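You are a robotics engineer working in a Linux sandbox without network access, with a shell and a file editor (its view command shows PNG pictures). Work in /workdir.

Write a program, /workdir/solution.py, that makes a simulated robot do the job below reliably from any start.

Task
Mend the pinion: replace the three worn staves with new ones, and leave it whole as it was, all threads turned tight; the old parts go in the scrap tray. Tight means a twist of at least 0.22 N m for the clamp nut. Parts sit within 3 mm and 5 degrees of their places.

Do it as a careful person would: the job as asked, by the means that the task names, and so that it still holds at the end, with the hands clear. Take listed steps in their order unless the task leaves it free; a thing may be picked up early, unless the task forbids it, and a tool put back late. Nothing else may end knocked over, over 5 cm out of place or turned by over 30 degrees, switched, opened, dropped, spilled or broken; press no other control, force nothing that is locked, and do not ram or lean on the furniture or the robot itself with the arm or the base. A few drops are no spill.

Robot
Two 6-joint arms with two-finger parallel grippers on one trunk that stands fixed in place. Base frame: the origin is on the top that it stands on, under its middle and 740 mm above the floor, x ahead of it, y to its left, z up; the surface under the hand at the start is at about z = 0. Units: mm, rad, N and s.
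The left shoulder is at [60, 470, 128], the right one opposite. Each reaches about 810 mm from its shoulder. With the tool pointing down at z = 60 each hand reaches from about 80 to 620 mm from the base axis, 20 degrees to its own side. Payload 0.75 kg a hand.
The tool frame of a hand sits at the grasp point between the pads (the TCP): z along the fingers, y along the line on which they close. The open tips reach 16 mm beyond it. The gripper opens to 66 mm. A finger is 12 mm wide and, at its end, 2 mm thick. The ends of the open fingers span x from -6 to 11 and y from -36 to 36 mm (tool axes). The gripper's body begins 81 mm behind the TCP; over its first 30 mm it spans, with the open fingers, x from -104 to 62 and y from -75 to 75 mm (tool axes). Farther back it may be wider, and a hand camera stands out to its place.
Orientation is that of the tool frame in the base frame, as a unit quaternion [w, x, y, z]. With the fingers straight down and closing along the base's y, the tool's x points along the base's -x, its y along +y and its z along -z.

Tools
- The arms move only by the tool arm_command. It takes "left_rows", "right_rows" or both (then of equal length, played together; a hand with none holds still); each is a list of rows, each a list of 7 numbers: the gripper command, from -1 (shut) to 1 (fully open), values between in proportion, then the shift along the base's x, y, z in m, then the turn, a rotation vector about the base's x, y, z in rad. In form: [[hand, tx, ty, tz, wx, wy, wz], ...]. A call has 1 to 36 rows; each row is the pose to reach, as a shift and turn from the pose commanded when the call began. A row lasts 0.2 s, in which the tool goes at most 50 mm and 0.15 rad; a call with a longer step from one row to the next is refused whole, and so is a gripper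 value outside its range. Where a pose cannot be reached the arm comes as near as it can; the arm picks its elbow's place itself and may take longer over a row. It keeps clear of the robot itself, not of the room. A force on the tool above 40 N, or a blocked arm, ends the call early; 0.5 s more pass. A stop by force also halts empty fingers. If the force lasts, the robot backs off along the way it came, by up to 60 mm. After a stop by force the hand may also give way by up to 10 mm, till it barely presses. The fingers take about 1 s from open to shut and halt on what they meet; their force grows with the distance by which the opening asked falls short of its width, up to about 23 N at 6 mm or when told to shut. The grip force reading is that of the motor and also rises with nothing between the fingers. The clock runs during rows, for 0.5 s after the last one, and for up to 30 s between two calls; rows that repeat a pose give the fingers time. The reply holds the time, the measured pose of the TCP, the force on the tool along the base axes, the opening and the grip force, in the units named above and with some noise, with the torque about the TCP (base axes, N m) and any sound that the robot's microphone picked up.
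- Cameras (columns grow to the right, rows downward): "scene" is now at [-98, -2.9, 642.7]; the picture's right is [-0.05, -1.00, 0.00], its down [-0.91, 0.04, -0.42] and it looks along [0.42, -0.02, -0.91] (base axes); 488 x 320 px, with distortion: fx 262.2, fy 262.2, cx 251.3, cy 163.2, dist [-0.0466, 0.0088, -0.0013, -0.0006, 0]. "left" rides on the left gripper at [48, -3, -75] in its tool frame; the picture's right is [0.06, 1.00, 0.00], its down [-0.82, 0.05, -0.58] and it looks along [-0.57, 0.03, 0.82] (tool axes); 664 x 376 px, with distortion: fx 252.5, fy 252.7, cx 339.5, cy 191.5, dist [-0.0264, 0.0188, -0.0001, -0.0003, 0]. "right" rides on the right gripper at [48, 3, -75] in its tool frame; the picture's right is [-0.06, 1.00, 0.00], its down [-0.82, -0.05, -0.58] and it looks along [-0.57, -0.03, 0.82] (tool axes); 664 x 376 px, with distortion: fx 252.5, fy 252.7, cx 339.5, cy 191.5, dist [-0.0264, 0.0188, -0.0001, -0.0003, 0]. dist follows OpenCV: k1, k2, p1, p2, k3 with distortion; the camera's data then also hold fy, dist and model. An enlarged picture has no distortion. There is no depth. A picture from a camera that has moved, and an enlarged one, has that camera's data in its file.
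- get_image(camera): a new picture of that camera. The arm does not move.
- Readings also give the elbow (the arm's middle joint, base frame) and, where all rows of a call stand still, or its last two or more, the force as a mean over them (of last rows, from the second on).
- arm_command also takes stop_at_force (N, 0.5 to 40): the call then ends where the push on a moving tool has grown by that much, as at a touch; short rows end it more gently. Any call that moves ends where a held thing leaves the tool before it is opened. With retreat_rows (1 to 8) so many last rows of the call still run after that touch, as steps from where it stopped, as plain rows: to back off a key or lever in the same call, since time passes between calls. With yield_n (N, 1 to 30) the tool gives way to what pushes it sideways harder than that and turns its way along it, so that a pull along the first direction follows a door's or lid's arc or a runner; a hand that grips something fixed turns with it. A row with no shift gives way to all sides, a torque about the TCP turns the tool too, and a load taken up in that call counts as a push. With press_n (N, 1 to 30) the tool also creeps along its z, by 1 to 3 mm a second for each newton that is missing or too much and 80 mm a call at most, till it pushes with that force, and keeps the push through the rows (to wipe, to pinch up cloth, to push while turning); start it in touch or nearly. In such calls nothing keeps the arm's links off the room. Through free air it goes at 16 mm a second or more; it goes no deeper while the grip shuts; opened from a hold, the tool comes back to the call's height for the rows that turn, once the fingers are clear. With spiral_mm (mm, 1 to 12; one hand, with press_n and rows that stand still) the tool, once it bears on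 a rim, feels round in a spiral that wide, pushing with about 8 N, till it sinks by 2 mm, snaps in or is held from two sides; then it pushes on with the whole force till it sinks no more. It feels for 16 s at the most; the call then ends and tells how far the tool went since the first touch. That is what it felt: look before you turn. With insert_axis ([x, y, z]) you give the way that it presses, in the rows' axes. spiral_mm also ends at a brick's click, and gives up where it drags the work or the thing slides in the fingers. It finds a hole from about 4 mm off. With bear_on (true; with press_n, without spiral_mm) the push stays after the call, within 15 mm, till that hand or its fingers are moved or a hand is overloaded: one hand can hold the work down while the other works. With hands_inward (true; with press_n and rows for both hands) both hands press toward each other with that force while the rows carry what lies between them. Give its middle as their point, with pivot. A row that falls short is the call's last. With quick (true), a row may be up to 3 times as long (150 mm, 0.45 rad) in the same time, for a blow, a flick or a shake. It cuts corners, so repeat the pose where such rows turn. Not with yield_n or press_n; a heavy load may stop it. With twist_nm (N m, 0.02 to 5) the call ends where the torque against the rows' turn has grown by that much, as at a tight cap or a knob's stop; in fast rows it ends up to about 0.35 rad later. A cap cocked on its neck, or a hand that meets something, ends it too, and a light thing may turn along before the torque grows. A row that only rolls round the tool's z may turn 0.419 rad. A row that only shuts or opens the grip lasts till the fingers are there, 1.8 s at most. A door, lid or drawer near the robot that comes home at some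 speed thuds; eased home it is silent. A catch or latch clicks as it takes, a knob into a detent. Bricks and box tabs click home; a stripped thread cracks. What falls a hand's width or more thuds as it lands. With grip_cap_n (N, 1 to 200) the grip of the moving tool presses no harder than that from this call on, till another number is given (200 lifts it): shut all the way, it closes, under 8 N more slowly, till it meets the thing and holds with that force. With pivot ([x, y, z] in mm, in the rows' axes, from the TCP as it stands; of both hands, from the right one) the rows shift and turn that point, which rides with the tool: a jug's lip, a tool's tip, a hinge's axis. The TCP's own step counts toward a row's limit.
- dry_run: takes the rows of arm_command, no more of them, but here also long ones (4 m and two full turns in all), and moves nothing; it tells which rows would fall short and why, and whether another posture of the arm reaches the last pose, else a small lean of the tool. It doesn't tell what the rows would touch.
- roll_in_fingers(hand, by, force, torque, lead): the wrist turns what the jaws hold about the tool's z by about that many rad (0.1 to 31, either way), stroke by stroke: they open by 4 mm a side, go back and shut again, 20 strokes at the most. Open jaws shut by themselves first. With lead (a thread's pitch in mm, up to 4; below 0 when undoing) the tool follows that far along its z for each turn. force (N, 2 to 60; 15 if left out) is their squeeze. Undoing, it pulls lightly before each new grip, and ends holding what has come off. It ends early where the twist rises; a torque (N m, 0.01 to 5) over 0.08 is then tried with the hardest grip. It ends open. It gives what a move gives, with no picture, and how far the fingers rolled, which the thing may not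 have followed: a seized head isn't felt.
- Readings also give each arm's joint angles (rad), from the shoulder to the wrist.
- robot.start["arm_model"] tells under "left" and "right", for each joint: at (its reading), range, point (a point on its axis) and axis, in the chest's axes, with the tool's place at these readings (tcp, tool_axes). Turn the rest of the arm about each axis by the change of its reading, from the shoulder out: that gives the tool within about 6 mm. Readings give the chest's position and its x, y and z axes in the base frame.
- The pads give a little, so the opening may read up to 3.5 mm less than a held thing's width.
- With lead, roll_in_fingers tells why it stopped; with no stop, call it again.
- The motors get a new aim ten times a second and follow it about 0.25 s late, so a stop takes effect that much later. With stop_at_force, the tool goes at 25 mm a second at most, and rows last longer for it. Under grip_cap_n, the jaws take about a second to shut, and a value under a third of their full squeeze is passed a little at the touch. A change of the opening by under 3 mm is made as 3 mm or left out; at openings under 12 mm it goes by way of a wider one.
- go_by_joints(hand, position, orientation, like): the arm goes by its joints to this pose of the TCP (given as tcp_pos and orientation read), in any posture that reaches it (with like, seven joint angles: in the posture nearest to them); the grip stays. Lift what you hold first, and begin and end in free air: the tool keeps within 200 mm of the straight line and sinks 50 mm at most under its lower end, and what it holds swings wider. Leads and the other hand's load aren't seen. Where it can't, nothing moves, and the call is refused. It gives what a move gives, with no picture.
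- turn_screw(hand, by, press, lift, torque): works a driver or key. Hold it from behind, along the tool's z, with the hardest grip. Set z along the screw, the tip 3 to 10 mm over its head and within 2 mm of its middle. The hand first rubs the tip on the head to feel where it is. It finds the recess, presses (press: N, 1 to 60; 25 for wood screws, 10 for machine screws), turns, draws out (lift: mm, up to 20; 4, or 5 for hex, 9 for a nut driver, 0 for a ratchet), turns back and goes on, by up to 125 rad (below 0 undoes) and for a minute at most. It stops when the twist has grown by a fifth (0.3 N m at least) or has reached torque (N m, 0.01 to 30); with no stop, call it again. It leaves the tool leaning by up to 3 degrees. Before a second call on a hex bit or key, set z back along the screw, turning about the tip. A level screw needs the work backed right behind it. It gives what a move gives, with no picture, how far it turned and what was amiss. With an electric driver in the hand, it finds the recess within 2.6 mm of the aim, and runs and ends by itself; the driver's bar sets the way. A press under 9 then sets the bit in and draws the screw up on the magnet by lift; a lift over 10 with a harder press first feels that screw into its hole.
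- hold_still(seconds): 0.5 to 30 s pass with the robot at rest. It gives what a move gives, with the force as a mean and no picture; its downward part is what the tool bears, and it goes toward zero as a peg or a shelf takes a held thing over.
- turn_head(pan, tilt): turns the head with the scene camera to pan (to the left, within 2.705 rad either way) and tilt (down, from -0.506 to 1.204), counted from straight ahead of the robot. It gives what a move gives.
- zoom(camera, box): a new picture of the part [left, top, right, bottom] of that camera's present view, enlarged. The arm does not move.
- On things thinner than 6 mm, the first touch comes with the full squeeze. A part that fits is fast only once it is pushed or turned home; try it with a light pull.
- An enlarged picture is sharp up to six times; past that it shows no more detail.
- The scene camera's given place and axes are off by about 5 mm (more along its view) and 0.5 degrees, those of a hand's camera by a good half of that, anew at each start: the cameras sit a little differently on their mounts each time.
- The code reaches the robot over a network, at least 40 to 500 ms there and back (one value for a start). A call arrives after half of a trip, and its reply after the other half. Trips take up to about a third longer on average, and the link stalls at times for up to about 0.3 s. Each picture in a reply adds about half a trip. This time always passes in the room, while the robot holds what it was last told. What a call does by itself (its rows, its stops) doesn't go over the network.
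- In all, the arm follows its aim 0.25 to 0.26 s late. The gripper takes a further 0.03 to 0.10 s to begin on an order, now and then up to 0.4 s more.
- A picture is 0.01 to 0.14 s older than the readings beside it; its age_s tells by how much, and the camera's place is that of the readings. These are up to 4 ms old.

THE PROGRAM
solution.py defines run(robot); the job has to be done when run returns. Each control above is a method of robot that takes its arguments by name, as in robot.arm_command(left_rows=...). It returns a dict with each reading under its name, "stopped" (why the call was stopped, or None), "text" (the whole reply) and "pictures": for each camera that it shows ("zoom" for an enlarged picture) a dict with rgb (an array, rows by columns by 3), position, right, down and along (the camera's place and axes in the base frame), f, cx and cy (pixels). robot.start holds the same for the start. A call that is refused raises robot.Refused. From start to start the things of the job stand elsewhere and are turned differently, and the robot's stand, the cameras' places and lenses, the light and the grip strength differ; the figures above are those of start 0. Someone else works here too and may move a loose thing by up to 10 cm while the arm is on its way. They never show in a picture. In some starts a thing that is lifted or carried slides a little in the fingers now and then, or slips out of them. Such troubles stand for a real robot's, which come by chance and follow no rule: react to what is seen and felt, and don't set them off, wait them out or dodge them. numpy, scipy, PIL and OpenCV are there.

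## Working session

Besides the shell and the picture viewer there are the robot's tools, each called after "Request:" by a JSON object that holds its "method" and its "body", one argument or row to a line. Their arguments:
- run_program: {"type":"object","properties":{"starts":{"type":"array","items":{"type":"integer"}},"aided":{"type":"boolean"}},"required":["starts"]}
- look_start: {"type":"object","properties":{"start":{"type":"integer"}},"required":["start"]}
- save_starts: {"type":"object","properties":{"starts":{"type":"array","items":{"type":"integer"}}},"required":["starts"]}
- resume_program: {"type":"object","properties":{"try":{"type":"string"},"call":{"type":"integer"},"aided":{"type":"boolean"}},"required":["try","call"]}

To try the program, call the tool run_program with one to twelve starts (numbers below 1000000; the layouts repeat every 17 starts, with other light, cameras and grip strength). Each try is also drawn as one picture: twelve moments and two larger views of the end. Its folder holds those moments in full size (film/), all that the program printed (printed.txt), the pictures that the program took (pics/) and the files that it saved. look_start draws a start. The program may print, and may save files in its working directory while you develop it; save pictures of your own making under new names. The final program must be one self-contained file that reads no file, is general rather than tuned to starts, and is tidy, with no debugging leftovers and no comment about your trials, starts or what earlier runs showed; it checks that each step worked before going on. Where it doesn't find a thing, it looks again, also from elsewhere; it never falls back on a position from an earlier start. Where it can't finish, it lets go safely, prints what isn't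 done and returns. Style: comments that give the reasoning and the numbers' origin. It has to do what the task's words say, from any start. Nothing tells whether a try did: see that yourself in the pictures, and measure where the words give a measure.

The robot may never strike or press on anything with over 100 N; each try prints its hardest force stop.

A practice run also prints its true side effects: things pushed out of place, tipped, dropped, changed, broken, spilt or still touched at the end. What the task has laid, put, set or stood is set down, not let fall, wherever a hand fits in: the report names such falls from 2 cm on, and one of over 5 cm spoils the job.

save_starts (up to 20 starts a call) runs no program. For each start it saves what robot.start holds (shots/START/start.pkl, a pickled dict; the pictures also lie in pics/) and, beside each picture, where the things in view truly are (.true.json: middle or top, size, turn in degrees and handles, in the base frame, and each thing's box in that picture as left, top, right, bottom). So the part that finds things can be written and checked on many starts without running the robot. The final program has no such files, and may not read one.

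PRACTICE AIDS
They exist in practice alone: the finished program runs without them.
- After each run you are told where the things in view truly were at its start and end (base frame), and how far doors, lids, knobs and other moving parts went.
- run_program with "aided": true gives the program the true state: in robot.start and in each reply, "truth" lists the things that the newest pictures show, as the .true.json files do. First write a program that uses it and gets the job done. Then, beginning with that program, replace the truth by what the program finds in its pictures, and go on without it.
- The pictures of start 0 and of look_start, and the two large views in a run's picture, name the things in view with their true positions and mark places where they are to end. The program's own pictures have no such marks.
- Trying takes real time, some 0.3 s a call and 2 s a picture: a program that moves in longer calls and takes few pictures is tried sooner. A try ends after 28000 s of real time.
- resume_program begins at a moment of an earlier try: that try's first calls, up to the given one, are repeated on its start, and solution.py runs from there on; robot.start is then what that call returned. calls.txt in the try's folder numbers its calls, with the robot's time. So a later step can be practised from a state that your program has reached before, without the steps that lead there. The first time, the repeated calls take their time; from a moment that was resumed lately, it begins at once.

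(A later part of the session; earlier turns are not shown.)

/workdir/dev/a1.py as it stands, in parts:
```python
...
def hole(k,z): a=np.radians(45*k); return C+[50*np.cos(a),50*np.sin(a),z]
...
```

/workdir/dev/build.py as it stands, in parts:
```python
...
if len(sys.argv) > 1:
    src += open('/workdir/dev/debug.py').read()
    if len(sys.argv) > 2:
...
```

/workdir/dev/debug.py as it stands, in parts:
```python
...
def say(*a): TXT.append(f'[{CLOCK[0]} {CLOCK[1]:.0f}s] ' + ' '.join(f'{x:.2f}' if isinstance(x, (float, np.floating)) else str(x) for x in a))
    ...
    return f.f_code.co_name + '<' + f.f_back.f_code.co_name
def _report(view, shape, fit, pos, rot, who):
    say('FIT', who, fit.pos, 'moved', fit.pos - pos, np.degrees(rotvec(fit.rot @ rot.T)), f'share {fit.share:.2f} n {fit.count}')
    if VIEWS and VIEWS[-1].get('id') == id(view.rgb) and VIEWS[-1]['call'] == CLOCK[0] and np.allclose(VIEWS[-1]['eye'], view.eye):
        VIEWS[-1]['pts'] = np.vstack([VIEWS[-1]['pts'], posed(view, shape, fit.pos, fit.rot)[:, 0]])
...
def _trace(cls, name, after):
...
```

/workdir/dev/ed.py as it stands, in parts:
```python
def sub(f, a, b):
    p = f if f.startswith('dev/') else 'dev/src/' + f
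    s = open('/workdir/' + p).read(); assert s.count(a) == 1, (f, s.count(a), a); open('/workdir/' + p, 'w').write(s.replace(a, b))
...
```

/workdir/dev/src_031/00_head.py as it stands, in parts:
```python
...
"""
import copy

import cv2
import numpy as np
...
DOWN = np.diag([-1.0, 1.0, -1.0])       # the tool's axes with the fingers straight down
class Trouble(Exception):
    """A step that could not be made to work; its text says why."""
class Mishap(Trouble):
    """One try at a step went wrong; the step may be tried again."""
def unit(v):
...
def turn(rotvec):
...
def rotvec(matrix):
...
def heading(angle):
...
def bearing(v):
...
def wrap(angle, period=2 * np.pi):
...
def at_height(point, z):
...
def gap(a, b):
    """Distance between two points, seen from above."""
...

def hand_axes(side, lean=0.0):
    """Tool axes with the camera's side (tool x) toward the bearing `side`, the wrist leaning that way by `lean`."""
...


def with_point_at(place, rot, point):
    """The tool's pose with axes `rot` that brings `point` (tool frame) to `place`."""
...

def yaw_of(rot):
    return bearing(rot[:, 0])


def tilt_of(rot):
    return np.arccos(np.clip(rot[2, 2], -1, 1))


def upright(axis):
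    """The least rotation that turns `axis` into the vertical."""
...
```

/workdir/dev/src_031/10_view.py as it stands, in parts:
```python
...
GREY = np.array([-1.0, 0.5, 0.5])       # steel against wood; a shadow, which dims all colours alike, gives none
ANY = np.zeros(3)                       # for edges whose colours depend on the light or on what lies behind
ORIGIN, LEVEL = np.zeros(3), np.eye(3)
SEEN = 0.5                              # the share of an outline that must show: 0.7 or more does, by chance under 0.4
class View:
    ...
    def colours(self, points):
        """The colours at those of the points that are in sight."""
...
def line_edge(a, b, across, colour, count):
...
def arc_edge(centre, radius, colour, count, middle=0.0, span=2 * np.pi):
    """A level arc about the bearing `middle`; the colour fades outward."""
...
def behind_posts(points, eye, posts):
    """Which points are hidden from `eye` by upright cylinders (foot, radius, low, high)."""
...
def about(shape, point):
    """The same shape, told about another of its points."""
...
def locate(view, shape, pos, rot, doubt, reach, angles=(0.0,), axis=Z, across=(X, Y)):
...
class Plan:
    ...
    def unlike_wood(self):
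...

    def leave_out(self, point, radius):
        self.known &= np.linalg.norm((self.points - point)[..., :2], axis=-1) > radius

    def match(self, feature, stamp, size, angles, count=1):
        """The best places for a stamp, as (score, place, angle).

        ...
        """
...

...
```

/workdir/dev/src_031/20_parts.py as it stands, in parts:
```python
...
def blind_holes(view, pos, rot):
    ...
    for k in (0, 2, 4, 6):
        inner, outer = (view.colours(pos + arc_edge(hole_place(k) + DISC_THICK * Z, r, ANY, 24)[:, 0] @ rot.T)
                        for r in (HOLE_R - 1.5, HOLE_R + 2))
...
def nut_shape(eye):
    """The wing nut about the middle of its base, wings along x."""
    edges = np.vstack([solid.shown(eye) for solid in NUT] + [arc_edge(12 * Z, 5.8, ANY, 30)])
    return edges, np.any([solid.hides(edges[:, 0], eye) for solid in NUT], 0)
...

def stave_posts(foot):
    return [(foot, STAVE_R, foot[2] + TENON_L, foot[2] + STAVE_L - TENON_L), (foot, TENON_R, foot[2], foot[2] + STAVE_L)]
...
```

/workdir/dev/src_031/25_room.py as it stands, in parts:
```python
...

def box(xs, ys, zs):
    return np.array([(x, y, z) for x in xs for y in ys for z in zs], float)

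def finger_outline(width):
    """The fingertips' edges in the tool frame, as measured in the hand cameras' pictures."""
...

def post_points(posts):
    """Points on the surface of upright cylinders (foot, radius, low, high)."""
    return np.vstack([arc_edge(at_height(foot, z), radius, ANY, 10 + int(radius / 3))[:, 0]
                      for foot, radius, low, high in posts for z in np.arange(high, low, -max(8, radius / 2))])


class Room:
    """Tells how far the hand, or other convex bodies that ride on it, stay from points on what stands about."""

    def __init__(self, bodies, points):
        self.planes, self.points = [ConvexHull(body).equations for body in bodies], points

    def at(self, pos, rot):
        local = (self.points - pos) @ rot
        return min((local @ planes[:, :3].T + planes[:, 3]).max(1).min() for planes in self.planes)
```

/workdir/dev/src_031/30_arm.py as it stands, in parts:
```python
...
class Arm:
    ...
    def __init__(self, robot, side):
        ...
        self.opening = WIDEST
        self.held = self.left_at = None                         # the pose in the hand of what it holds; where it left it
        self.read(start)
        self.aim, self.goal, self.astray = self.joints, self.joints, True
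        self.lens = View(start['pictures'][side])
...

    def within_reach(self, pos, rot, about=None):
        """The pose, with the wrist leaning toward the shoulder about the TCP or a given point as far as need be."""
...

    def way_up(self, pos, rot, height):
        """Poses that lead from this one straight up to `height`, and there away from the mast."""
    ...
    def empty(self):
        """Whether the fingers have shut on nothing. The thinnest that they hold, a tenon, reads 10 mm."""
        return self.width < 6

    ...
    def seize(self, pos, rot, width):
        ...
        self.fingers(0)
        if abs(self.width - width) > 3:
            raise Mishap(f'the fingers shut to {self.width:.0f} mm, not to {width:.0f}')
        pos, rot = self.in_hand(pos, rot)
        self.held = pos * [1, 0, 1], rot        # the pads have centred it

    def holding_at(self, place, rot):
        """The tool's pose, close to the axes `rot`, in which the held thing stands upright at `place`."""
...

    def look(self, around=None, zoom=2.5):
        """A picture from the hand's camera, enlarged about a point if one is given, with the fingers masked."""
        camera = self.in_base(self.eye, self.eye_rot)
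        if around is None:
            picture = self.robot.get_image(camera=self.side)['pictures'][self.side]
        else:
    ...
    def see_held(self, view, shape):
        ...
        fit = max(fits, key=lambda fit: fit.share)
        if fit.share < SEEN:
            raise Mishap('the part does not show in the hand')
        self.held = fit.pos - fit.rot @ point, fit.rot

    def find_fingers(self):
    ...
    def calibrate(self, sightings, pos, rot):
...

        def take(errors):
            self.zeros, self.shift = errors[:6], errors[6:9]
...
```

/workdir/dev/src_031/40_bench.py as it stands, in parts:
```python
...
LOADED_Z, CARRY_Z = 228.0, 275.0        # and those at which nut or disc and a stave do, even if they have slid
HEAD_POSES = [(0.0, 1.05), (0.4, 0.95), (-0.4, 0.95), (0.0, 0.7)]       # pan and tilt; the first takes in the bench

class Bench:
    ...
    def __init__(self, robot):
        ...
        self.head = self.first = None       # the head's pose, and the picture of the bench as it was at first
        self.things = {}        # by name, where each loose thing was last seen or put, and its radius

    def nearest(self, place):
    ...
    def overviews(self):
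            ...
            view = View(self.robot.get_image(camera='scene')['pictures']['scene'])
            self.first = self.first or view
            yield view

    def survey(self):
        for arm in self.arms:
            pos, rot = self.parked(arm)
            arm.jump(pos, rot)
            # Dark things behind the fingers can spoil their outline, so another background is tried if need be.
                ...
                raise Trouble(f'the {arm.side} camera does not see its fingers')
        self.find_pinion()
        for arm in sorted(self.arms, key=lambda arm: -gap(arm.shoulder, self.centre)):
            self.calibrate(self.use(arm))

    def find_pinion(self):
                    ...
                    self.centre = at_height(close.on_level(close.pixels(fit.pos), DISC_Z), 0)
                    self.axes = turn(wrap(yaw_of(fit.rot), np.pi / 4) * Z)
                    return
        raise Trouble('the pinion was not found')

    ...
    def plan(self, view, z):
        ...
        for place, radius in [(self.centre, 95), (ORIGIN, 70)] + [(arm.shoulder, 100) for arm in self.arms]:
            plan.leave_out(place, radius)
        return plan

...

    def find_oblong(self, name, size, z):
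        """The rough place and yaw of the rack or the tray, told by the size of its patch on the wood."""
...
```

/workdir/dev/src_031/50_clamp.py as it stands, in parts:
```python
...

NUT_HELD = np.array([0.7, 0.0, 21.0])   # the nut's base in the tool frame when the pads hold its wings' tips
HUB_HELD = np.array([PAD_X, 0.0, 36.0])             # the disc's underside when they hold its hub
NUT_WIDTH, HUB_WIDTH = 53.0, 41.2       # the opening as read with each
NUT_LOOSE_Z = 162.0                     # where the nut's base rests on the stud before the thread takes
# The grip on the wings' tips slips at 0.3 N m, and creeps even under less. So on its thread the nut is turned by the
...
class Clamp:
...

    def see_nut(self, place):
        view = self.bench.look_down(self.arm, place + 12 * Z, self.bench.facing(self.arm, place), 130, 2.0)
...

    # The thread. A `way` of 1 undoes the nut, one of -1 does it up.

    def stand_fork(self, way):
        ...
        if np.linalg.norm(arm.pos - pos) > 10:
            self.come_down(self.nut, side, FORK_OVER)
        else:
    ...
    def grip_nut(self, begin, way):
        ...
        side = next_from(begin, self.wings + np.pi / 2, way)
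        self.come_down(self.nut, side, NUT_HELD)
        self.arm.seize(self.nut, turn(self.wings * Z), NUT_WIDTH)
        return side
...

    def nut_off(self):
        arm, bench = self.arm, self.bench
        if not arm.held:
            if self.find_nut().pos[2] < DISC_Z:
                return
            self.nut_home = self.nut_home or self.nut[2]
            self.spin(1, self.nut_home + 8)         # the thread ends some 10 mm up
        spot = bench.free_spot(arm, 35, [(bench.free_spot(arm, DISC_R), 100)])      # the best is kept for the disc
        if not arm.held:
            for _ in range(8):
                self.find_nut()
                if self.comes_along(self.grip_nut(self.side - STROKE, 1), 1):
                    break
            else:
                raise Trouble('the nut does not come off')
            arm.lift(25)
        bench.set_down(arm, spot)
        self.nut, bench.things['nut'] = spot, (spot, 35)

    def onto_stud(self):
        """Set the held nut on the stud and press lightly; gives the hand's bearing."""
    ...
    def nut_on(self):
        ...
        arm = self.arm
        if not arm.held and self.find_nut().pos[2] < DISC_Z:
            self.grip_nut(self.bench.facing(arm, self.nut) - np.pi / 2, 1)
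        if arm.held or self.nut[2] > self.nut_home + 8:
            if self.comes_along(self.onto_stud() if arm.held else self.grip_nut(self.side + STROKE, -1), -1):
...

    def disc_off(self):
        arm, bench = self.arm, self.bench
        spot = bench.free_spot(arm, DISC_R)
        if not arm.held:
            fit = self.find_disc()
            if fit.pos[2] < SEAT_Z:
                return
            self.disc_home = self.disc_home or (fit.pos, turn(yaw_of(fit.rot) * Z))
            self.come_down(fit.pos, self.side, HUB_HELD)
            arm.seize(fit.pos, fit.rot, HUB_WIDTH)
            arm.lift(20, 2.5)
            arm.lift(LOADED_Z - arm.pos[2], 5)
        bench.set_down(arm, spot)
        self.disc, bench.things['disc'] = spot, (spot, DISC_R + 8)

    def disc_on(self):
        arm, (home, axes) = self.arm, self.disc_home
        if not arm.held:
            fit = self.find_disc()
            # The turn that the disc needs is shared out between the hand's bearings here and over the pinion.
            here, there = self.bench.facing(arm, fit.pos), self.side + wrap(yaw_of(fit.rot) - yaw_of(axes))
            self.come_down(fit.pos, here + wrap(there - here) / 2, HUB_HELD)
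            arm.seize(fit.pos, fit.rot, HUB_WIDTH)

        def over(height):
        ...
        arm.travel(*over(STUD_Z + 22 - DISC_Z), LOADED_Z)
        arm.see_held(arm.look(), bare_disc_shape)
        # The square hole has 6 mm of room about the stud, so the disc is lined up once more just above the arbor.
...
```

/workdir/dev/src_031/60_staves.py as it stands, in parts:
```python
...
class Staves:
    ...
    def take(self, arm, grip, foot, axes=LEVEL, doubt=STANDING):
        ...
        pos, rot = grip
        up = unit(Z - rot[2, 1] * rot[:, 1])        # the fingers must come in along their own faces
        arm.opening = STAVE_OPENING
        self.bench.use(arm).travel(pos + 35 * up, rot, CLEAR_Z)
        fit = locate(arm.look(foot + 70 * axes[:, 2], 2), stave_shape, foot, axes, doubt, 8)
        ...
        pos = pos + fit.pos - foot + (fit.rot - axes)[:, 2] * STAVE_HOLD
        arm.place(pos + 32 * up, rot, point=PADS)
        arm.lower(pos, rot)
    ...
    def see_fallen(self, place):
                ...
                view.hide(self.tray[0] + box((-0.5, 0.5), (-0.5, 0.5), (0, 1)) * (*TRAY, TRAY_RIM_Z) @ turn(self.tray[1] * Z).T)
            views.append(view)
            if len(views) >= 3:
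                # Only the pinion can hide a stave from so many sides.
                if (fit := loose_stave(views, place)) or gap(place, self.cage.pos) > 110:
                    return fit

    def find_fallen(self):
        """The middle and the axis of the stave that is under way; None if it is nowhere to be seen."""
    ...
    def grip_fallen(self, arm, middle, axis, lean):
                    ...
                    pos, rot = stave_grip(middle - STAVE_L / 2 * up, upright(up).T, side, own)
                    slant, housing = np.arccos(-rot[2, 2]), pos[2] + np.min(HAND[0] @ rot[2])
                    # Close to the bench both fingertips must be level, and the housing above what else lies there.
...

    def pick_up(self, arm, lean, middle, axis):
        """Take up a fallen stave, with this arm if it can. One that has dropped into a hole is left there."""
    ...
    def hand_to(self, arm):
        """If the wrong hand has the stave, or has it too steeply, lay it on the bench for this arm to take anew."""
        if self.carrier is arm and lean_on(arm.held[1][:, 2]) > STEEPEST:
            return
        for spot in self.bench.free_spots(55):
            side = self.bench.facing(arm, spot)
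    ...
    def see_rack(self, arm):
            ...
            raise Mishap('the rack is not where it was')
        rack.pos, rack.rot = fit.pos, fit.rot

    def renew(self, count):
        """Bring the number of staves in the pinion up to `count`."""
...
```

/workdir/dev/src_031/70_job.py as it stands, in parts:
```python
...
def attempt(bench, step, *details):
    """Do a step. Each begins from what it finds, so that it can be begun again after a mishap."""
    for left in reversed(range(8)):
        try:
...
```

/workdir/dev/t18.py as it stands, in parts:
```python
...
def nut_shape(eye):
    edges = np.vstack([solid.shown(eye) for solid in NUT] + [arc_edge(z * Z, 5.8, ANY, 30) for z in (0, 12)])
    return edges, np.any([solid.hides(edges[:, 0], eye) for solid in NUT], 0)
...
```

```bash
cd /workdir; cat dev/ed.py; python3 - <<'E'
import sys; sys.path.insert(0,'dev')
from ed import *
H,V,P,R,A,B,C,S,J=['dev/src/'+f for f in '00_head.py 10_view.py 20_parts.py 25_room.py 30_arm.py 40_bench.py 50_clamp.py 60_staves.py 70_job.py'.split()]
def sub(f,a,b,n=1):
    s=open(f).read(); assert s.count(a)==n,(f,a,s.count(a)); open(f,'w').write(s.replace(a,b))
def cut(f,a,b,new):
    s=open(f).read(); i=s.index(a); j=s.index(b,i) if b else len(s); open(f,'w').write(s[:i]+new+s[j:])

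# head
sub(H,'''def yaw_of(rot):''','''def way_out(rot):
    """The steepest way up along the fingers' faces, for a hand with these axes."""
    return unit(Z - rot[2, 1] * rot[:, 1])


def yaw_of(rot):''')
sub(H,'''def tilt_of(rot):
    return np.arccos(np.clip(rot[2, 2], -1, 1))
''','''def tilt_of(axis):
    return np.arccos(np.clip(axis[2], -1, 1))
''')
sub(H,'''def hand_axes(side''','''def ring(centre, radius, count=24):
    return np.array([centre + radius * heading(2 * np.pi * i / count) for i in range(count)])


def box(xs, ys, zs):
    return np.array([(x, y, z) for x in xs for y in ys for z in zs], float)


def hand_axes(side''')

# view
cut(V,'    def leave_out(self, point, radius):','    def match(','''    def leave_out(self, points, margin=0.0):
        """Count as unknown what lies among these points, or within `margin` of them, as seen from above."""
        sides = ConvexHull(points[:, :2]).equations
        self.known &= np.max(self.points[..., :2] @ sides[:, :2].T + sides[:, 2], 2) > margin

''')

# parts
sub(P,'''view.colours(pos + arc_edge(hole_place(k) + DISC_THICK * Z, r, ANY, 24)[:, 0] @ rot.T)''','''view.colours(pos + ring(hole_place(k) + DISC_THICK * Z, r) @ rot.T)''')
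sub(P,'''+ [arc_edge(12 * Z, 5.8, ANY, 30)])''','''+ [arc_edge(z * Z, 5.8, ANY, 30) for z in (0, 12)])''')
sub(P,'''def stave_posts(foot):''','''LEAFLET = np.array([(-96, 210, 0), (-96, -210, 0), (52, -210, 265), (52, 210, 265)], float)     # its face's corners


def leaflet_shape(eye):
    """The face of the leaflet, which stands like a tent, about the middle of its foot."""
    edges = np.vstack([line_edge(LEAFLET[i - 1], LEAFLET[i], out, GREY, 35) for i, out in enumerate((Y, -X, -Y, Z))])
    return edges, np.zeros(len(edges), bool)


def stave_posts(foot):''')

# room
cut(R,'def box(xs','def finger_outline','')
cut(R,'def post_points',None,'''def post_points(posts):
    """Points on the surface of upright cylinders (foot, radius, low, high)."""
    return np.vstack([ring(at_height(foot, z), radius, 10 + int(radius / 3))
                      for foot, radius, low, high in posts for z in np.arange(high, low, -max(8, radius / 2))])


# Points on each thing, in its own frame. The leaflet's place is only found to 10 mm, so it is taken that much larger.
BODIES = {'pinion': post_points([(ORIGIN, DISC_R + 5, 0, DISC_Z + DISC_THICK), (ORIGIN, 28, NUT_Z, NUT_Z + 25)]),
          'nut': post_points([(ORIGIN, 28, 0, 25)]),
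          'disc': post_points([(ORIGIN, DISC_R + 3, 0, DISC_THICK), (ORIGIN, HUB_R, DISC_THICK, HUB_TOP)]),
          'tray': oblong_edges(TRAY, TRAY_RIM_Z, ANY)[:, 0],
          'rack': np.vstack([oblong_edges(RACK, RACK_TOP_Z, ANY)[:, 0],
                             post_points([(k * RACK_PITCH * X, STAVE_R, RACK_TOP_Z, 105) for k in (-1, 0, 1)])]),
          'leaflet': np.vstack([box([x - 10], range(-220, 221, 22), [z])
                                for x, _, z in np.linspace(LEAFLET[1], LEAFLET[2], 13)] + [box([106], (-220, 220), [0])])}


class Room:
    """Tells how far the hand, with its fingers at each of these openings, stays from the points and the bench."""

    def __init__(self, points, *openings):
        bodies = HAND + [finger for opening in openings for finger in finger_bodies(opening)]
        self.planes, self.points = [ConvexHull(body).equations for body in bodies], points

    def at(self, pos, rot):
        local = (self.points - pos) @ rot
        housing = pos[2] + np.min(np.vstack(HAND) @ rot[2]) - 5         # the bench is only known to 5 mm
        return min(housing, *((local @ planes[:, :3].T + planes[:, 3]).max(1).min() for planes in self.planes))
''')

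# arm
sub(A,'''        self.held = self.left_at = None                         # the pose in the hand of what it holds; where it left it
''','''        self.held = self.left_at = None                         # the pose in the hand of what it holds; where it left it
        self.gripped, self.unseen = 0.0, 0                      # that thing's width; how often in a row it didn't show
''')
cut(A,'    def within_reach(','    def way_up','''    def leaning(self, pos, rot, about):
        """The pose, with the wrist leaning toward the shoulder about a point as far as need be; None if none will do."""
        axis = np.cross(Z, heading(bearing(self.shoulder - pos)))
        poses = ((about + lean @ (pos - about), lean @ rot) for lean in turn(axis * np.arange(0, 0.9, 0.05)[:, None]))
        return next((pose for pose in poses if self.reaches(*pose, 0.05)), None)

    def within_reach(self, pos, rot, about=None):
        if pose := self.leaning(pos, rot, pos if about is None else about):
            return pose
        raise Mishap(f'the {self.side} arm cannot reach {np.round(pos)}')

    def best_of(self, options, room, enough=2.5):
        """Of the (cost, pose) the best: in reach, cheap, and with room up to `enough`. None if none will do."""
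        best, most = None, -np.inf
        for cost, (pos, rot) in sorted(options, key=lambda option: option[0]):
            if 2.5 - cost < most:       # enough room is worth 2.5
                break
            space = room.at(pos, rot)
            worth = 2.5 * min(space / enough, 1) - cost
            if space > -0.5 and worth > most and self.reaches(pos, rot):
                joints = self.solve(pos + 35 * Z, rot, spare=0.1)       # the hand comes down from there
                # With its elbow bent under 0.8 rad the arm sets the hand less surely.
                if joints is not None and (worth := worth - 6 * max(0.0, 0.8 - joints[2])) > most:
                    best, most = (pos, rot), worth
        return best

''')
sub(A,'''        """Whether the fingers have shut on nothing. The thinnest that they hold, a tenon, reads 10 mm."""
        return self.width < 6''','''        """Whether the fingers have lost what they gripped. A stave that has slid to its tenon reads over half."""
        return self.width < 0.45 * self.gripped''')
sub(A,'''        self.held = pos * [1, 0, 1], rot        # the pads have centred it
''','''        self.held = pos * [1, 0, 1], rot        # the pads have centred it
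        self.gripped, self.unseen = self.width, 0
''')
sub(A,'''        if abs(self.width - width) > 3:''','''        if abs(self.width - width) > min(3, width / 2):''')
sub(A,'''    def look(self, around=None, zoom=2.5):
        """A picture from the hand's camera, enlarged about a point if one is given, with the fingers masked."""''','''    def look(self, around=None, zoom=1.0):
        """A picture from the hand's camera, enlarged about a point if asked, with the fingers masked."""''')
sub(A,'''        if around is None:
            picture''','''        if zoom == 1:
            picture''')
sub(A,'''        if fit.share < SEEN:
            raise Mishap('the part does not show in the hand')
        self.held = fit.pos - fit.rot @ point, fit.rot''','''        if fit.share < SEEN:
            self.unseen += 1
            raise Mishap('the part does not show in the hand')
        self.held, self.unseen = (fit.pos - fit.rot @ point, fit.rot), 0''')

# bench
sub(B,'''        self.things = {}        # by name, where each loose thing was last seen or put, and its radius
''','''        self.things = {}        # by name, points on each thing where it was last seen or put
        # The head's mast, with a margin, and the arms' bases.
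        self.fixed = [(ORIGIN, 42, 60, 450), (ORIGIN, 60, 0, 120)] + [(arm.shoulder, 80, 0, 200) for arm in self.arms]

    def note(self, name, pos, rot=LEVEL):
        self.things[name] = pos + BODIES[name] @ rot.T

    def obstacles(self, *without):
        """Points on all that a hand must keep clear of, but for the things named."""
        return np.vstack([post_points(self.fixed)] + [self.things[name] for name in self.things if name not in without])
''')
sub(B,'''            self.first = self.first or view
            yield view
''','''            self.first = self.first or view
            # The leaflet is only of interest as something not to touch. By chance up to 0.6 of its outline is met.
            fit = locate(view, leaflet_shape, 550 * X, LEVEL, [15, 15, 3, 0.01, 0.01, 0.1], 400, np.arange(-6, 7) * 0.09)
            if fit.share > 0.7:
                self.note('leaflet', fit.pos, fit.rot)
            yield view
''')
sub(B,'''        self.find_pinion()
        for arm''','''        self.find_pinion()
        self.find_oblong('rack')
        self.find_oblong('tray')
        for arm''')
sub(B,'''                    self.axes = turn(wrap(yaw_of(fit.rot), np.pi / 4) * Z)
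''','''                    self.axes = turn(wrap(yaw_of(fit.rot), np.pi / 4) * Z)
                    self.note('pinion', self.centre)
''')
sub(B,'''            plan.leave_out(place, radius)
        return plan''','''            plan.leave_out(ring(place, radius))
        return plan''')
cut(B,'    def find_oblong(',None,'''    def find_oblong(self, name):
        """The rough place and yaw of the rack or the tray, told by the size of its patch on the wood."""
        size, z = {'rack': (RACK, 10), 'tray': (TRAY, 28)}[name]
        for view in self.overviews():
            plan = self.plan(view, z)
            score, place, yaw = plan.match(plan.unlike_wood(), block(*size, 22), 135, np.radians(np.arange(0, 180, 5)))[0]
            if score > 0.42:
                self.note(name, at_height(place, 0), turn(yaw * Z))
                return at_height(place, 0), yaw
        raise Trouble(f'the {name} was not found')

    def likely_places(self, name, last, feature, stamp, size, z):
        """Where a loose thing may be: where it was last, then where the stamp matches feature(plan) best."""
        yield last
        tried = []
        for view in self.overviews():
            plan = self.plan(view, z)
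            for other in self.things.keys() - {name, 'rack'}:
                plan.leave_out(self.things[other])
            found = plan.match(feature(plan), stamp, size, np.radians(np.arange(0, 180, 7.5)), 6)
            for score, place, _ in sorted(found, key=lambda match: gap(match[1], last) / 1000 - match[0])[:3]:
                if score > 0.2 and all(gap(place, other) > 15 for other in tried):
                    tried.append(place)
                    yield at_height(place, 0)

    def free_spots(self, arm, radius, taken=()):
        """Bare places within the arm's reach for a thing of that radius, the roomiest and nearest to the pinion first."""
        plan = self.plan(next(self.overviews()), 0)
        for points in [ring(self.centre, 100), *self.things.values(), *taken]:
            plan.leave_out(points, 5)
        things = np.maximum(plan.unlike_wood(), self.changes(plan)) > 0.35
        bare = plan.known & ~ndimage.binary_opening(things, np.ones((3, 3)))        # seams and grain are thin
        room = ndimage.distance_transform_edt(np.pad(bare, 1))[1:-1, 1:-1] * plan.step - radius
        places, room = plan.points[::4, ::4].reshape(-1, 3), room[::4, ::4].ravel()
        worth = np.minimum(room, 50) - 0.1 * np.linalg.norm(places - self.centre, axis=1)
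        # Only the bench between the arms' bases is known to be level with them.
        return [places[i] for i in np.argsort(-worth)
                if room[i] > 10 and places[i, 0] > 60 and abs(places[i, 1]) < 420 and gap(places[i], ORIGIN) > 170 and
                200 < gap(places[i], arm.shoulder) < 530 and gap(places[i], self.nearest(places[i]).shoulder) > 200]

    def set_down(self, arm, spots):
        """Stand what the hand holds on one of the spots, feeling for the bench, and let go; gives its place."""
        righting = rotvec(upright(DOWN @ arm.held[1][:, 2]))
        left = max(np.linalg.norm(righting) - SLANT, 0)     # a nut that was taken from its side rights itself
        rot = turn(righting - left * unit(righting)) @ DOWN
        grip = arm.best_of([(0.03 * rank + abs(skew), with_point_at(
            spot + 20 * np.sin(left) * Z, turn((self.facing(arm, spot) + skew + np.pi) * Z) @ rot, arm.held[0]))
            for rank, spot in enumerate(spots[:150]) for skew in np.arange(-6, 6) * np.pi / 6],
            Room(self.obstacles(), WIDEST), 20)
        if not grip:
            raise Trouble('there is no free place on the bench')
        pos, rot = grip
        self.use(arm).travel(pos + 30 * Z, rot, max(LOADED_Z, pos[2] + STUD_Z + 30))
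        arm.place(pos + 30 * Z, rot, tries=1)
        arm.lower(pos + 15 * Z, rot)
        if not arm.touch(35):
            raise Mishap('the bench was not felt')
        arm.fingers(WIDEST)
        arm.lift(40)
        return at_height(arm.left_at, 0)

    @staticmethod
    def facing(arm, place):
        """The best side for the camera: toward the shoulder spares the wrist's ends, toward the mast the hand's back."""
        home = bearing(arm.shoulder - place)
        return home + np.clip(wrap(bearing(-place) - home) / 2, -0.7, 0.7)

    def vantages(self, arm, place, side, distance, lean=0.0):
        """Poses for seeing a place from that far, from this side first, with room for the hand and a free sight."""
        room = Room(self.obstacles(), WIDEST)
        for skew in (0, 1.1, -1.1, 2.1, -2.1, np.pi):
            rot = hand_axes(side + skew, lean)      # the fingers leave the view clear some 18 degrees off their line
            pose = arm.leaning(place - rot @ (arm.eye * [1, 0, 1] + distance * np.array([-0.32, 0, 1])), rot, place)
            if pose and room.at(*pose) > 8 and (gap(place, self.centre) < DISC_R or not behind_posts(
                    place[None], pose[0] + pose[1] @ arm.eye, [(self.centre, DISC_R, 0, DISC_Z + DISC_THICK)])):
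                yield pose

    def look_down(self, arm, place, side, distance, zoom=1.0, height=CLEAR_Z):
        """A view of a place from about that side and distance; where that is crowded, a more enlarged one from afar."""
        for farther in (1.0, 1.5, 2.2):
            for pose in self.vantages(arm, place, side, farther * distance):
                self.use(arm).travel(*pose, height)
                return arm.look(place, zoom * farther)
        raise Mishap(f'the {arm.side} hand finds no way to look at {np.round(place)}')

    def look_round(self, place):
        """Slanting views of a place from one side after another; by the pinion, from outside it first."""
        arm = self.use(self.nearest(place))
        arm.opening = WIDEST
        first = bearing(place - self.centre) if gap(place, self.centre) < 110 else self.facing(arm, place)
        for pose in self.vantages(arm, place, first, 260, 0.3):
            arm.travel(*pose, CLEAR_Z)
            yield arm.look()
''')
sub(B,'''HEAD_POSES =''','''SLANT = 0.7                             # with the hand slanting more than this its housing would meet the bench
REACH = 640.0                           # this far from its shoulder an arm still gets at things, with the hand slanting
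HEAD_POSES =''')
E
grep -n "standing\|best_grip\|Room(\|free_spot\|in_reach\|find_oblong\|things\[\|arc_edge.*\[:, 0\]\|tilt_of" dev/src/[567]*.py dev/debug.py
```

```text
def sub(f, a, b):
    p = f if f.startswith('dev/') else 'dev/src/' + f
    s = open('/workdir/' + p).read(); assert s.count(a) == 1, (f, s.count(a), a); open('/workdir/' + p, 'w').write(s.replace(a, b))
def cut(f, a, b, new):
    p = '/workdir/dev/src/' + f; s = open(p).read(); i = s.index(a); j = s.index(b, i) if b else len(s); open(p, 'w').write(s[:i] + new + s[j:])
dev/src/50_clamp.py:11:# fingers standing as a fork astride its cone: they meet the wings' faces 0.95 rad from crosswise.
dev/src/50_clamp.py:38:            self.nut, self.wings, self.bench.things['nut'] = fit.pos, yaw_of(fit.rot), (fit.pos, 35)
dev/src/50_clamp.py:50:                self.disc, self.bench.things['disc'] = fit.pos, (fit.pos, DISC_R + 8)
dev/src/50_clamp.py:56:            if self.bench.in_reach(self.arm, place) and (fit := self.see_nut(place)):
dev/src/50_clamp.py:62:            if self.bench.in_reach(self.arm, place) and (fit := self.see_disc(place)):
dev/src/50_clamp.py:129:        spot = bench.free_spot(arm, 35, [(bench.free_spot(arm, DISC_R), 100)])      # the best is kept for the disc
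dev/src/50_clamp.py:139:        self.nut, bench.things['nut'] = spot, (spot, 35)
dev/src/50_clamp.py:187:        spot = bench.free_spot(arm, DISC_R)
dev/src/50_clamp.py:198:        self.disc, bench.things['disc'] = spot, (spot, DISC_R + 8)
dev/src/60_staves.py:26:        view.hide(pos + np.vstack([arc_edge(at_height(foot, z), radius + 1, ANY, 12)[:, 0]
dev/src/60_staves.py:134:                colours = view.colours(arc_edge(self.cage.foot(k, fit) + (STAVE_L - TENON_L) * Z, 8, ANY, 24)[:, 0])
dev/src/60_staves.py:143:    def best_grip(self, arm, grips, points):
dev/src/60_staves.py:145:        room = Room(HAND + finger_bodies(STAVE_OPENING) + finger_bodies(2 * STAVE_R),
dev/src/60_staves.py:146:                    np.vstack([points, post_points(self.bench.standing(arm))]))
dev/src/60_staves.py:162:        return self.best_grip(arm, [(abs(skew) + 2.5 * abs(lean),
dev/src/60_staves.py:169:        return self.best_grip(arm, [(0.5 * abs(skew) + 20 * abs(change),
dev/src/60_staves.py:242:        room = Room(HAND, post_points(self.bench.standing(arm) + [(self.cage.pos, 85.0, 0.0, 170.0)]))
dev/src/60_staves.py:278:            if bench.in_reach(bench.nearest(place), place) and (fit := self.see_fallen(place)):
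dev/src/60_staves.py:293:        return self.best_grip(arm, grips, np.vstack([self.cage.points(), self.rack.points()]))
dev/src/60_staves.py:315:        for spot in self.bench.free_spots(55):
dev/src/60_staves.py:336:        self.tray, self.bench.things['tray'] = (fit.pos, yaw_of(fit.rot)), (fit.pos, 75)
dev/src/60_staves.py:353:        self.tray = self.tray or self.bench.find_oblong('tray', TRAY, 28)
dev/src/60_staves.py:376:        self.rack.pos, yaw = self.bench.find_oblong('rack', RACK, 10)
dev/src/70_job.py:12:    arm.glide(*arm.within_reach(pos + 30 * Z, rot), 5)
dev/src/70_job.py:58:                bench.set_down(arm, bench.free_spot(arm, DISC_R))
dev/debug.py:83:_trace(Staves, 'best_grip', lambda s, args, k, r, n, who: say('GRIP', who.split('<')[0], args[0].side, *(['None'] if r is None else [r[0], 'side', np.degrees(yaw_of(r[1])), 'lean', np.degrees(lean_on(r[1][2]))])))
dev/debug.py:84:_trace(Bench, 'free_spot', lambda s, args, k, r, n, who: say('SPOT', r))
dev/debug.py:85:_trace(Bench, 'find_oblong', lambda s, args, k, r, n, who: say('OBLONG', args[0], r[0], np.degrees(r[1])))
```

```bash
cd /workdir; cat > dev/ed.py <<'E'
H,V,P,R,A,B,C,S,J=['/workdir/dev/src/'+f for f in '00_head.py 10_view.py 20_parts.py 25_room.py 30_arm.py 40_bench.py 50_clamp.py 60_staves.py 70_job.py'.split()]
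D='/workdir/dev/debug.py'
def sub(f,a,b,n=1):
    s=open(f).read(); assert s.count(a)==n,(f,a,s.count(a)); open(f,'w').write(s.replace(a,b))
def cut(f,a,b,new):
    s=open(f).read(); i=s.index(a); j=s.index(b,i) if b else len(s); open(f,'w').write(s[:i]+new+s[j:])
E
python3 - <<'E'
import sys; sys.path.insert(0,'dev')
from ed import *
sub(H,'import copy\n','import copy\nfrom collections import namedtuple\n')
cut(C,'NUT_HELD =','NUT_LOOSE_Z','''# A way to hold a part: the point gripped and the hand's possible bearings, both in the part's frame; where that point
# then lies in the tool frame; the opening to come with, and the one read with the part.
Hold = namedtuple('Hold', 'point sides at opening width')
BY_TIPS = Hold(17 * Z, (-np.pi / 2, np.pi / 2), np.array([0.7, 0, 4]), WIDEST, 53.0)
BY_TIPS_LYING = BY_TIPS._replace(point=15 * Z, at=np.array([PAD_X, 0, 12]))     # they lie only 7 mm over the bench
BY_WINGS = [Hold(np.array([x, 0, 18]), (0, np.pi), np.array([PAD_X, 0, 11]), 16.0, 3.3) for x in (-20, 20)]
BY_HUB = Hold(28 * Z, np.arange(24) * np.pi / 12, PADS, WIDEST, 41.2)
''')
cut(C,'    def see_nut(','    # The thread.','''    # Finding

    def on_pinion(self, place):
        return gap(place, self.bench.centre) < 15 and place[2] > SEAT_Z

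    def see_nut(self, place, distance=130, reach=22):
        """The nut's Fit if it is near that place: upright, cocked, or lying on its rim and the tips of its wings."""
        if gap(place, self.arm.shoulder) > REACH:
            return None
        view, fits = self.bench.look_down(self.arm, place + 12 * Z, self.bench.facing(self.arm, place), distance, 2), []
        for tilt, doubt in ((0.0, 0.01), (0.0, 0.15), (2.13, 0.1)):
            fits.append(locate(view, about(nut_shape, 12 * Z), place + 12 * Z, turn(tilt * X), [3, 3, 3, doubt, doubt, 0.1],
                               reach, np.radians(np.arange(0, 360 if tilt else 180, 10))))
            if fits[0].share > 0.6:
                break
        fit = max(fits, key=lambda fit: fit.count)
        if fit.share > SEEN:
            self.nut, self.wings, fit.pos = fit.pos - 12 * Z, yaw_of(fit.rot), fit.pos - 12 * fit.rot[:, 2]
            self.bench.note('nut', self.nut)
            return fit

    def find_nut(self):
        bench = self.bench
        for place in bench.likely_places('nut', self.nut, bench.changes, block(34, 34, 25), 50, 10):
            if fit := self.see_nut(place):
                return fit
        # The overviews tell nothing of the top disc, of the bench close round the pinion, or of the tray.
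        for place in [bench.centre + (DISC_Z + DISC_THICK) * Z, *ring(bench.centre, 115, 6),
                      at_height(bench.things['tray'].mean(0), TRAY_FLOOR_Z)]:
            if self.see_nut(place, 260, 70) and (fit := self.see_nut(self.nut)):
                return fit
        raise Trouble('the nut was not found')

    def see_disc(self, place):
        """The top disc's Fit if it is near that place, with x toward its blind hole."""
        if gap(place, self.arm.shoulder) > REACH:
            return None
        for side in self.bench.facing(self.arm, place) + np.array([0, 0.8, -0.8]):
            view = self.bench.look_down(self.arm, place + DISC_THICK * Z, side, 190)
            fit = locate(view, bare_disc_shape, place, LEVEL, [3, 3, 4, 0.05, 0.05, 0.1], 25,
                         np.radians(np.arange(0, 90, 5)))
            if fit.share < SEEN:
                return None
            if len(blind := blind_holes(view, fit.pos, fit.rot)) == 1:
                self.disc, fit.rot = fit.pos, fit.rot @ turn(blind[0] * np.pi / 4 * Z)
                self.bench.note('disc', fit.pos, fit.rot)
                return fit
        raise Trouble("the top disc's way round could not be told")

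    def find_disc(self):
        """It may also have dropped onto the pinion, and stuck on the tenons or the arbor."""
        for places in (self.bench.likely_places('disc', self.disc, Plan.dark_spots, holes_stamp, 68, DISC_THICK),
                       [self.bench.centre + (DISC_Z + rise) * Z for rise in (5, 20, 35)]):
            for place in places:
                if fit := self.see_disc(place):
                    return fit
        raise Trouble('the top disc was not found')

    # Gripping

    def come_down(self, pos, rot, opening=WIDEST):
        self.arm.opening = opening
        self.arm.travel(pos + 30 * way_out(rot), rot, CLEAR_Z)
        self.arm.place(pos + 28 * way_out(rot), rot)
        self.arm.lower(pos, rot)

    def pick_up(self, name, fit, holds, sides=()):
        """Take a part by the first hold that has room, in line with it if possible, and near to these bearings."""
        arm, sides = self.arm, np.array([self.bench.facing(self.arm, fit.pos), *sides])
        points = self.bench.obstacles(name, *['pinion'] * (fit.pos[2] > DISC_Z - 10))
        for hold in holds:
            leaning = [(lean, fit.rot @ hand_axes(side, lean)) for side in hold.sides for lean in np.arange(-25, 26) * 0.1]
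            grips = [(12 * abs(lean) + 0.5 * np.abs(wrap(yaw_of(rot) - sides)).max(),
                      with_point_at(fit.pos + fit.rot @ hold.point, rot, hold.at))
                     for lean, rot in leaning if tilt_of(-rot[:, 2]) < SLANT + 0.05]
            if grip := arm.best_of(grips, Room(points, hold.opening, hold.width), 8):
                self.come_down(*grip, hold.opening)
                arm.seize(fit.pos, fit.rot, hold.width)
                del self.bench.things[name]
                arm.lift(20, 2.5)
                return
        raise Trouble(f'the hand finds no room at the {name}')

    def take_nut(self, fit):
        self.pick_up('nut', fit, [BY_TIPS_LYING] if tilt_of(fit.rot[:, 2]) > 1 else [BY_TIPS, *BY_WINGS])

    def take_disc(self, fit):
        """The turn that it needs to go home is shared out between the hand's bearings here and over the pinion."""
        self.pick_up('disc', fit, [BY_HUB], [self.side + yaw_of(fit.rot) - yaw_of(self.disc_home[1])])
        if self.on_pinion(fit.pos):
            self.arm.lift(CLEAR_Z - self.arm.pos[2], 5)

    def in_line(self, hold):
        """Whether the hand has its part by this hold, and straight enough to put it on the pinion."""
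        arm = self.arm
        return abs(arm.width - hold.width) < 3 and tilt_of(-arm.held[1][:, 2]) < 0.08 and arm.unseen < 2

''')
sub(C,'''            self.come_down(self.nut, side, FORK_OVER)''','''            self.come_down(pos, rot)''')
sub(C,'''        self.come_down(self.nut, side, NUT_HELD)
        self.arm.seize(self.nut, turn(self.wings * Z), NUT_WIDTH)''','''        self.come_down(*with_point_at(self.nut + BY_TIPS.point, hand_axes(side), BY_TIPS.at))
        self.arm.seize(self.nut, turn(self.wings * Z), BY_TIPS.width)''')
cut(C,'    def nut_off(','    def onto_stud','''    def nut_off(self):
        """Bring the nut to a free place on the bench, from the stud or from wherever else it is."""
        arm, bench = self.arm, self.bench
        if not arm.held and self.on_pinion(self.find_nut().pos):
            self.nut_home = self.nut_home or self.nut[2]
            self.spin(1, self.nut_home + 8)         # the thread ends some 10 mm up
        spots = bench.free_spots(arm, 35, [ring(spot, 95) for spot in bench.free_spots(arm, DISC_R)[:1]])
        for _ in range(8):
            if arm.held:
                self.nut = bench.set_down(arm, spots)
                bench.note('nut', self.nut)
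                return
            if not self.on_pinion((fit := self.find_nut()).pos):
                self.take_nut(fit)
            elif self.comes_along(self.grip_nut(self.side - STROKE, 1), 1):
                arm.lift(25)
        raise Trouble('the nut does not come off')

''')
sub(C,'''        if not arm.held and self.find_nut().pos[2] < DISC_Z:
            self.grip_nut(self.bench.facing(arm, self.nut) - np.pi / 2, 1)
''','''        if not arm.held and not self.on_pinion((fit := self.find_nut()).pos):
            self.take_nut(fit)
        if arm.held and not self.in_line(BY_TIPS):
            self.nut_off()
            raise Mishap('the nut had to be set down for a better grip')
''')
cut(C,'    def disc_off(','        arm.see_held(arm.look(), bare_disc_shape)','''    def disc_off(self):
        """Bring the top disc to a free place on the bench."""
        arm, bench = self.arm, self.bench
        spots = bench.free_spots(arm, DISC_R)
        if not arm.held:
            fit = self.find_disc()
            self.disc_home = self.disc_home or (fit.pos, turn(yaw_of(fit.rot) * Z))
            self.take_disc(fit)
        self.disc = bench.set_down(arm, spots)
        bench.note('disc', self.disc)

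    def disc_on(self):
        arm, (home, axes) = self.arm, self.disc_home

        def over(height):
            return with_point_at(home + height * Z, axes @ arm.held[1].T, arm.held[0])
        if not arm.held:
            self.take_disc(self.find_disc())
        if not self.in_line(BY_HUB) or abs(wrap(yaw_of(over(0)[1]) - self.side)) > STROKE:
            self.disc_off()
            raise Mishap('the top disc had to be set down for a better grip')
        arm.travel(*arm.within_reach(*over(STUD_Z + 22 - DISC_Z)), LOADED_Z)
        self.disc = home
''')

# staves
sub(S,'''np.vstack([arc_edge(at_height(foot, z), radius + 1, ANY, 12)[:, 0]
                                   for z in (low, high)]) @ rot.T, 2)''','''np.vstack([ring(at_height(foot, z), radius + 1, 12) for z in (low, high)]) @ rot.T)''')
sub(S,'''view.colours(arc_edge(self.cage.foot(k, fit) + (STAVE_L - TENON_L) * Z, 8, ANY, 24)[:, 0])''','''view.colours(ring(self.cage.foot(k, fit) + (STAVE_L - TENON_L) * Z, 8))''')
cut(S,'    def best_grip(','    def take(','''    def best_grip(self, arm, grips, *points):
        """The pinion and the rack count with the staves that they have now, so their points are given."""
        points = np.vstack([self.bench.obstacles('pinion', 'rack'), *points])
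        return arm.best_of(grips, Room(points, STAVE_OPENING, 2 * STAVE_R))

    def grip_in_cage(self, arm, k, leans=np.arange(-10, 7) * 0.05):
        """The fingers close along the ring, give or take 25 degrees, with the camera outside it."""
        foot = self.cage.foot(k)
        return self.best_grip(arm, [(abs(skew) + 2.5 * abs(lean),
                                     stave_grip(foot, LEVEL, bearing(foot - self.cage.pos) + skew, lean))
                                    for skew in np.arange(-4, 5) * 0.1 for lean in leans], self.cage.points(k))

    def grip_in_rack(self, arm, k, lean, changes=(0.0,)):
        """From any side, with that lean or at a cost with another."""
        foot = self.rack.foot(k)
        return self.best_grip(arm, [(0.5 * abs(skew) + 20 * abs(change),
                                     stave_grip(foot, LEVEL, self.bench.facing(arm, foot) + skew, lean + change))
                                    for skew in np.arange(-12, 13) * 0.25 for change in changes],
                              self.rack.points(k), self.cage.points())

''')
sub(S,'''        up = unit(Z - rot[2, 1] * rot[:, 1])        # the fingers must come in along their own faces
''','')
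sub(S,'pos + 35 * up, rot, CLEAR_Z','pos + 35 * way_out(rot), rot, CLEAR_Z')
sub(S,'pos + 32 * up, rot','pos + 32 * way_out(rot), rot')
sub(S,'''        room = Room(HAND, post_points(self.bench.standing(arm) + [(self.cage.pos, 85.0, 0.0, 170.0)]))
        return poses if all(arm.reaches(*pose) and room.at(*pose) > 10 for pose in poses) else None''','''        room = Room(self.bench.obstacles())
        return poses if all(arm.reaches(*pose) and room.at(*pose) > 15 for pose in poses) else None''')
sub(S,'''            if bench.in_reach(bench.nearest(place), place) and (fit''','''            if gap(bench.nearest(place).shoulder, place) < REACH and (fit''')
cut(S,'''                    slant, housing =''','''    def pick_up(''','''                    slant = tilt_of(-rot[:, 2])
                    # Close to the bench both fingertips must be level.
                    if slant < SLANT + 0.05 and up[2] > -0.3 and (pos[2] > 25 or abs(rot[2, 1]) < 0.1):
                        grips.append((slant + 2 * abs(own - lean), (pos, rot)))
        return self.best_grip(arm, grips, self.cage.points(), self.rack.points())

''')
sub(S,'''        """If the wrong hand has the stave, or has it too steeply, lay it on the bench for this arm to take anew."""
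        if self.carrier is arm and lean_on(arm.held[1][:, 2]) > STEEPEST:
            return
        for spot in self.bench.free_spots(55):''','''        """If the wrong hand has the stave, or has it badly, lay it on the bench for this arm to take anew."""
        if self.carrier is arm and lean_on(arm.held[1][:, 2]) > STEEPEST and arm.unseen < 2:
            return
        for spot in self.bench.free_spots(arm, 55):''')
sub(S,'''        self.tray, self.bench.things['tray'] = (fit.pos, yaw_of(fit.rot)), (fit.pos, 75)''','''        self.tray = fit.pos, yaw_of(fit.rot)
        self.bench.note('tray', fit.pos, fit.rot)''')
sub(S,"find_oblong('tray', TRAY, 28)","find_oblong('tray')")
sub(S,"find_oblong('rack', RACK, 10)","find_oblong('rack')")
sub(S,'''        rack.pos, rack.rot = fit.pos, fit.rot
''','''        rack.pos, rack.rot = fit.pos, fit.rot
        self.bench.note('rack', fit.pos, fit.rot)
''')
cut(S,'''            views.append(view)
''','''    def find_fallen''','''            views.append(view)
            # Only the pinion can hide a stave from three sides.
            if len(views) >= 3 and ((fit := loose_stave(views, place)) or gap(place, self.cage.pos) > 110):
                return fit
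        return loose_stave(views, place) if len(views) == 2 else None

''')
sub(J,"bench.free_spot(arm, DISC_R)","bench.free_spots(arm, DISC_R)")
sub(J,"reversed(range(8))","reversed(range(10))")
cut(D,"_trace(Staves, 'best_grip'","_trace(Bench, 'find_oblong'","""_trace(Arm, 'best_of', lambda s, args, k, r, n, who: say('GRIP', who, s.side, *(['None'] if r is None else [r[0], 'side', np.degrees(yaw_of(r[1])), 'lean', np.degrees(lean_on(r[1][2])), 'room', args[1].at(*r)])))
_trace(Bench, 'free_spots', lambda s, args, k, r, n, who: say('SPOTS', len(r), r[:1]))
""")
sub(D,'''def _report(view, shape, fit, pos, rot, who):
''','''def _report(view, shape, fit, pos, rot, who):
    if shape is leaflet_shape: return say('LEAFLET', fit.pos, f'{fit.share:.2f}')
''')
E
python3 dev/build.py dev/y1.py; python3 -m pyflakes dev/sol.py 2>&1 | head; cat dev/t8.py
```

```text
python3.13: No module named pyflakes
import sys, time; sys.path.insert(0,'dev')
from vw import *
b,c,s=load_state(glob.glob('runs/029_start2/state__g_*')[0])
L,R=b.arms
for a in b.arms: a.zeros*=0; a.shift*=0
for n in range(17):
    T=pickle.load(open(f'shots/{n}/start.pkl','rb'))
    import json
    tr=json.load(open(glob.glob(f'shots/{n}/pics/*scene.true.json')[0]))
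    tr=tr['things']
    g=lambda name:[t for t in tr if t['name']==name][0]
    b.centre=at_height(g('clamp nut')['centre'],0); b.axes=LEVEL
    st=Staves(b); st.rack.pos=at_height(g('stave rack')['centre'],0); st.rack.rot=turn(np.radians(g('stave rack')['yaw']+180)*Z)
    out=[]
    for k in range(3):
        st.rack.filled={0,1,2}-{k}
        for lean in (-1.0,-1.15):
            gr=st.grip_in_rack(L,k,lean); out.append('--' if gr is None else f'{np.degrees(yaw_of(gr[1])):.0f}')
    t=time.time(); gr=st.grip_fallen(L,st.rack.pos+[-70,-60,10],X,0.)
    print(n,st.rack.pos[:2],*out,'|',None if gr is None else (gr[0].round(0),np.degrees(lean_on(gr[1][2])).round(0)),f'{time.time()-t:.1f}s')
```

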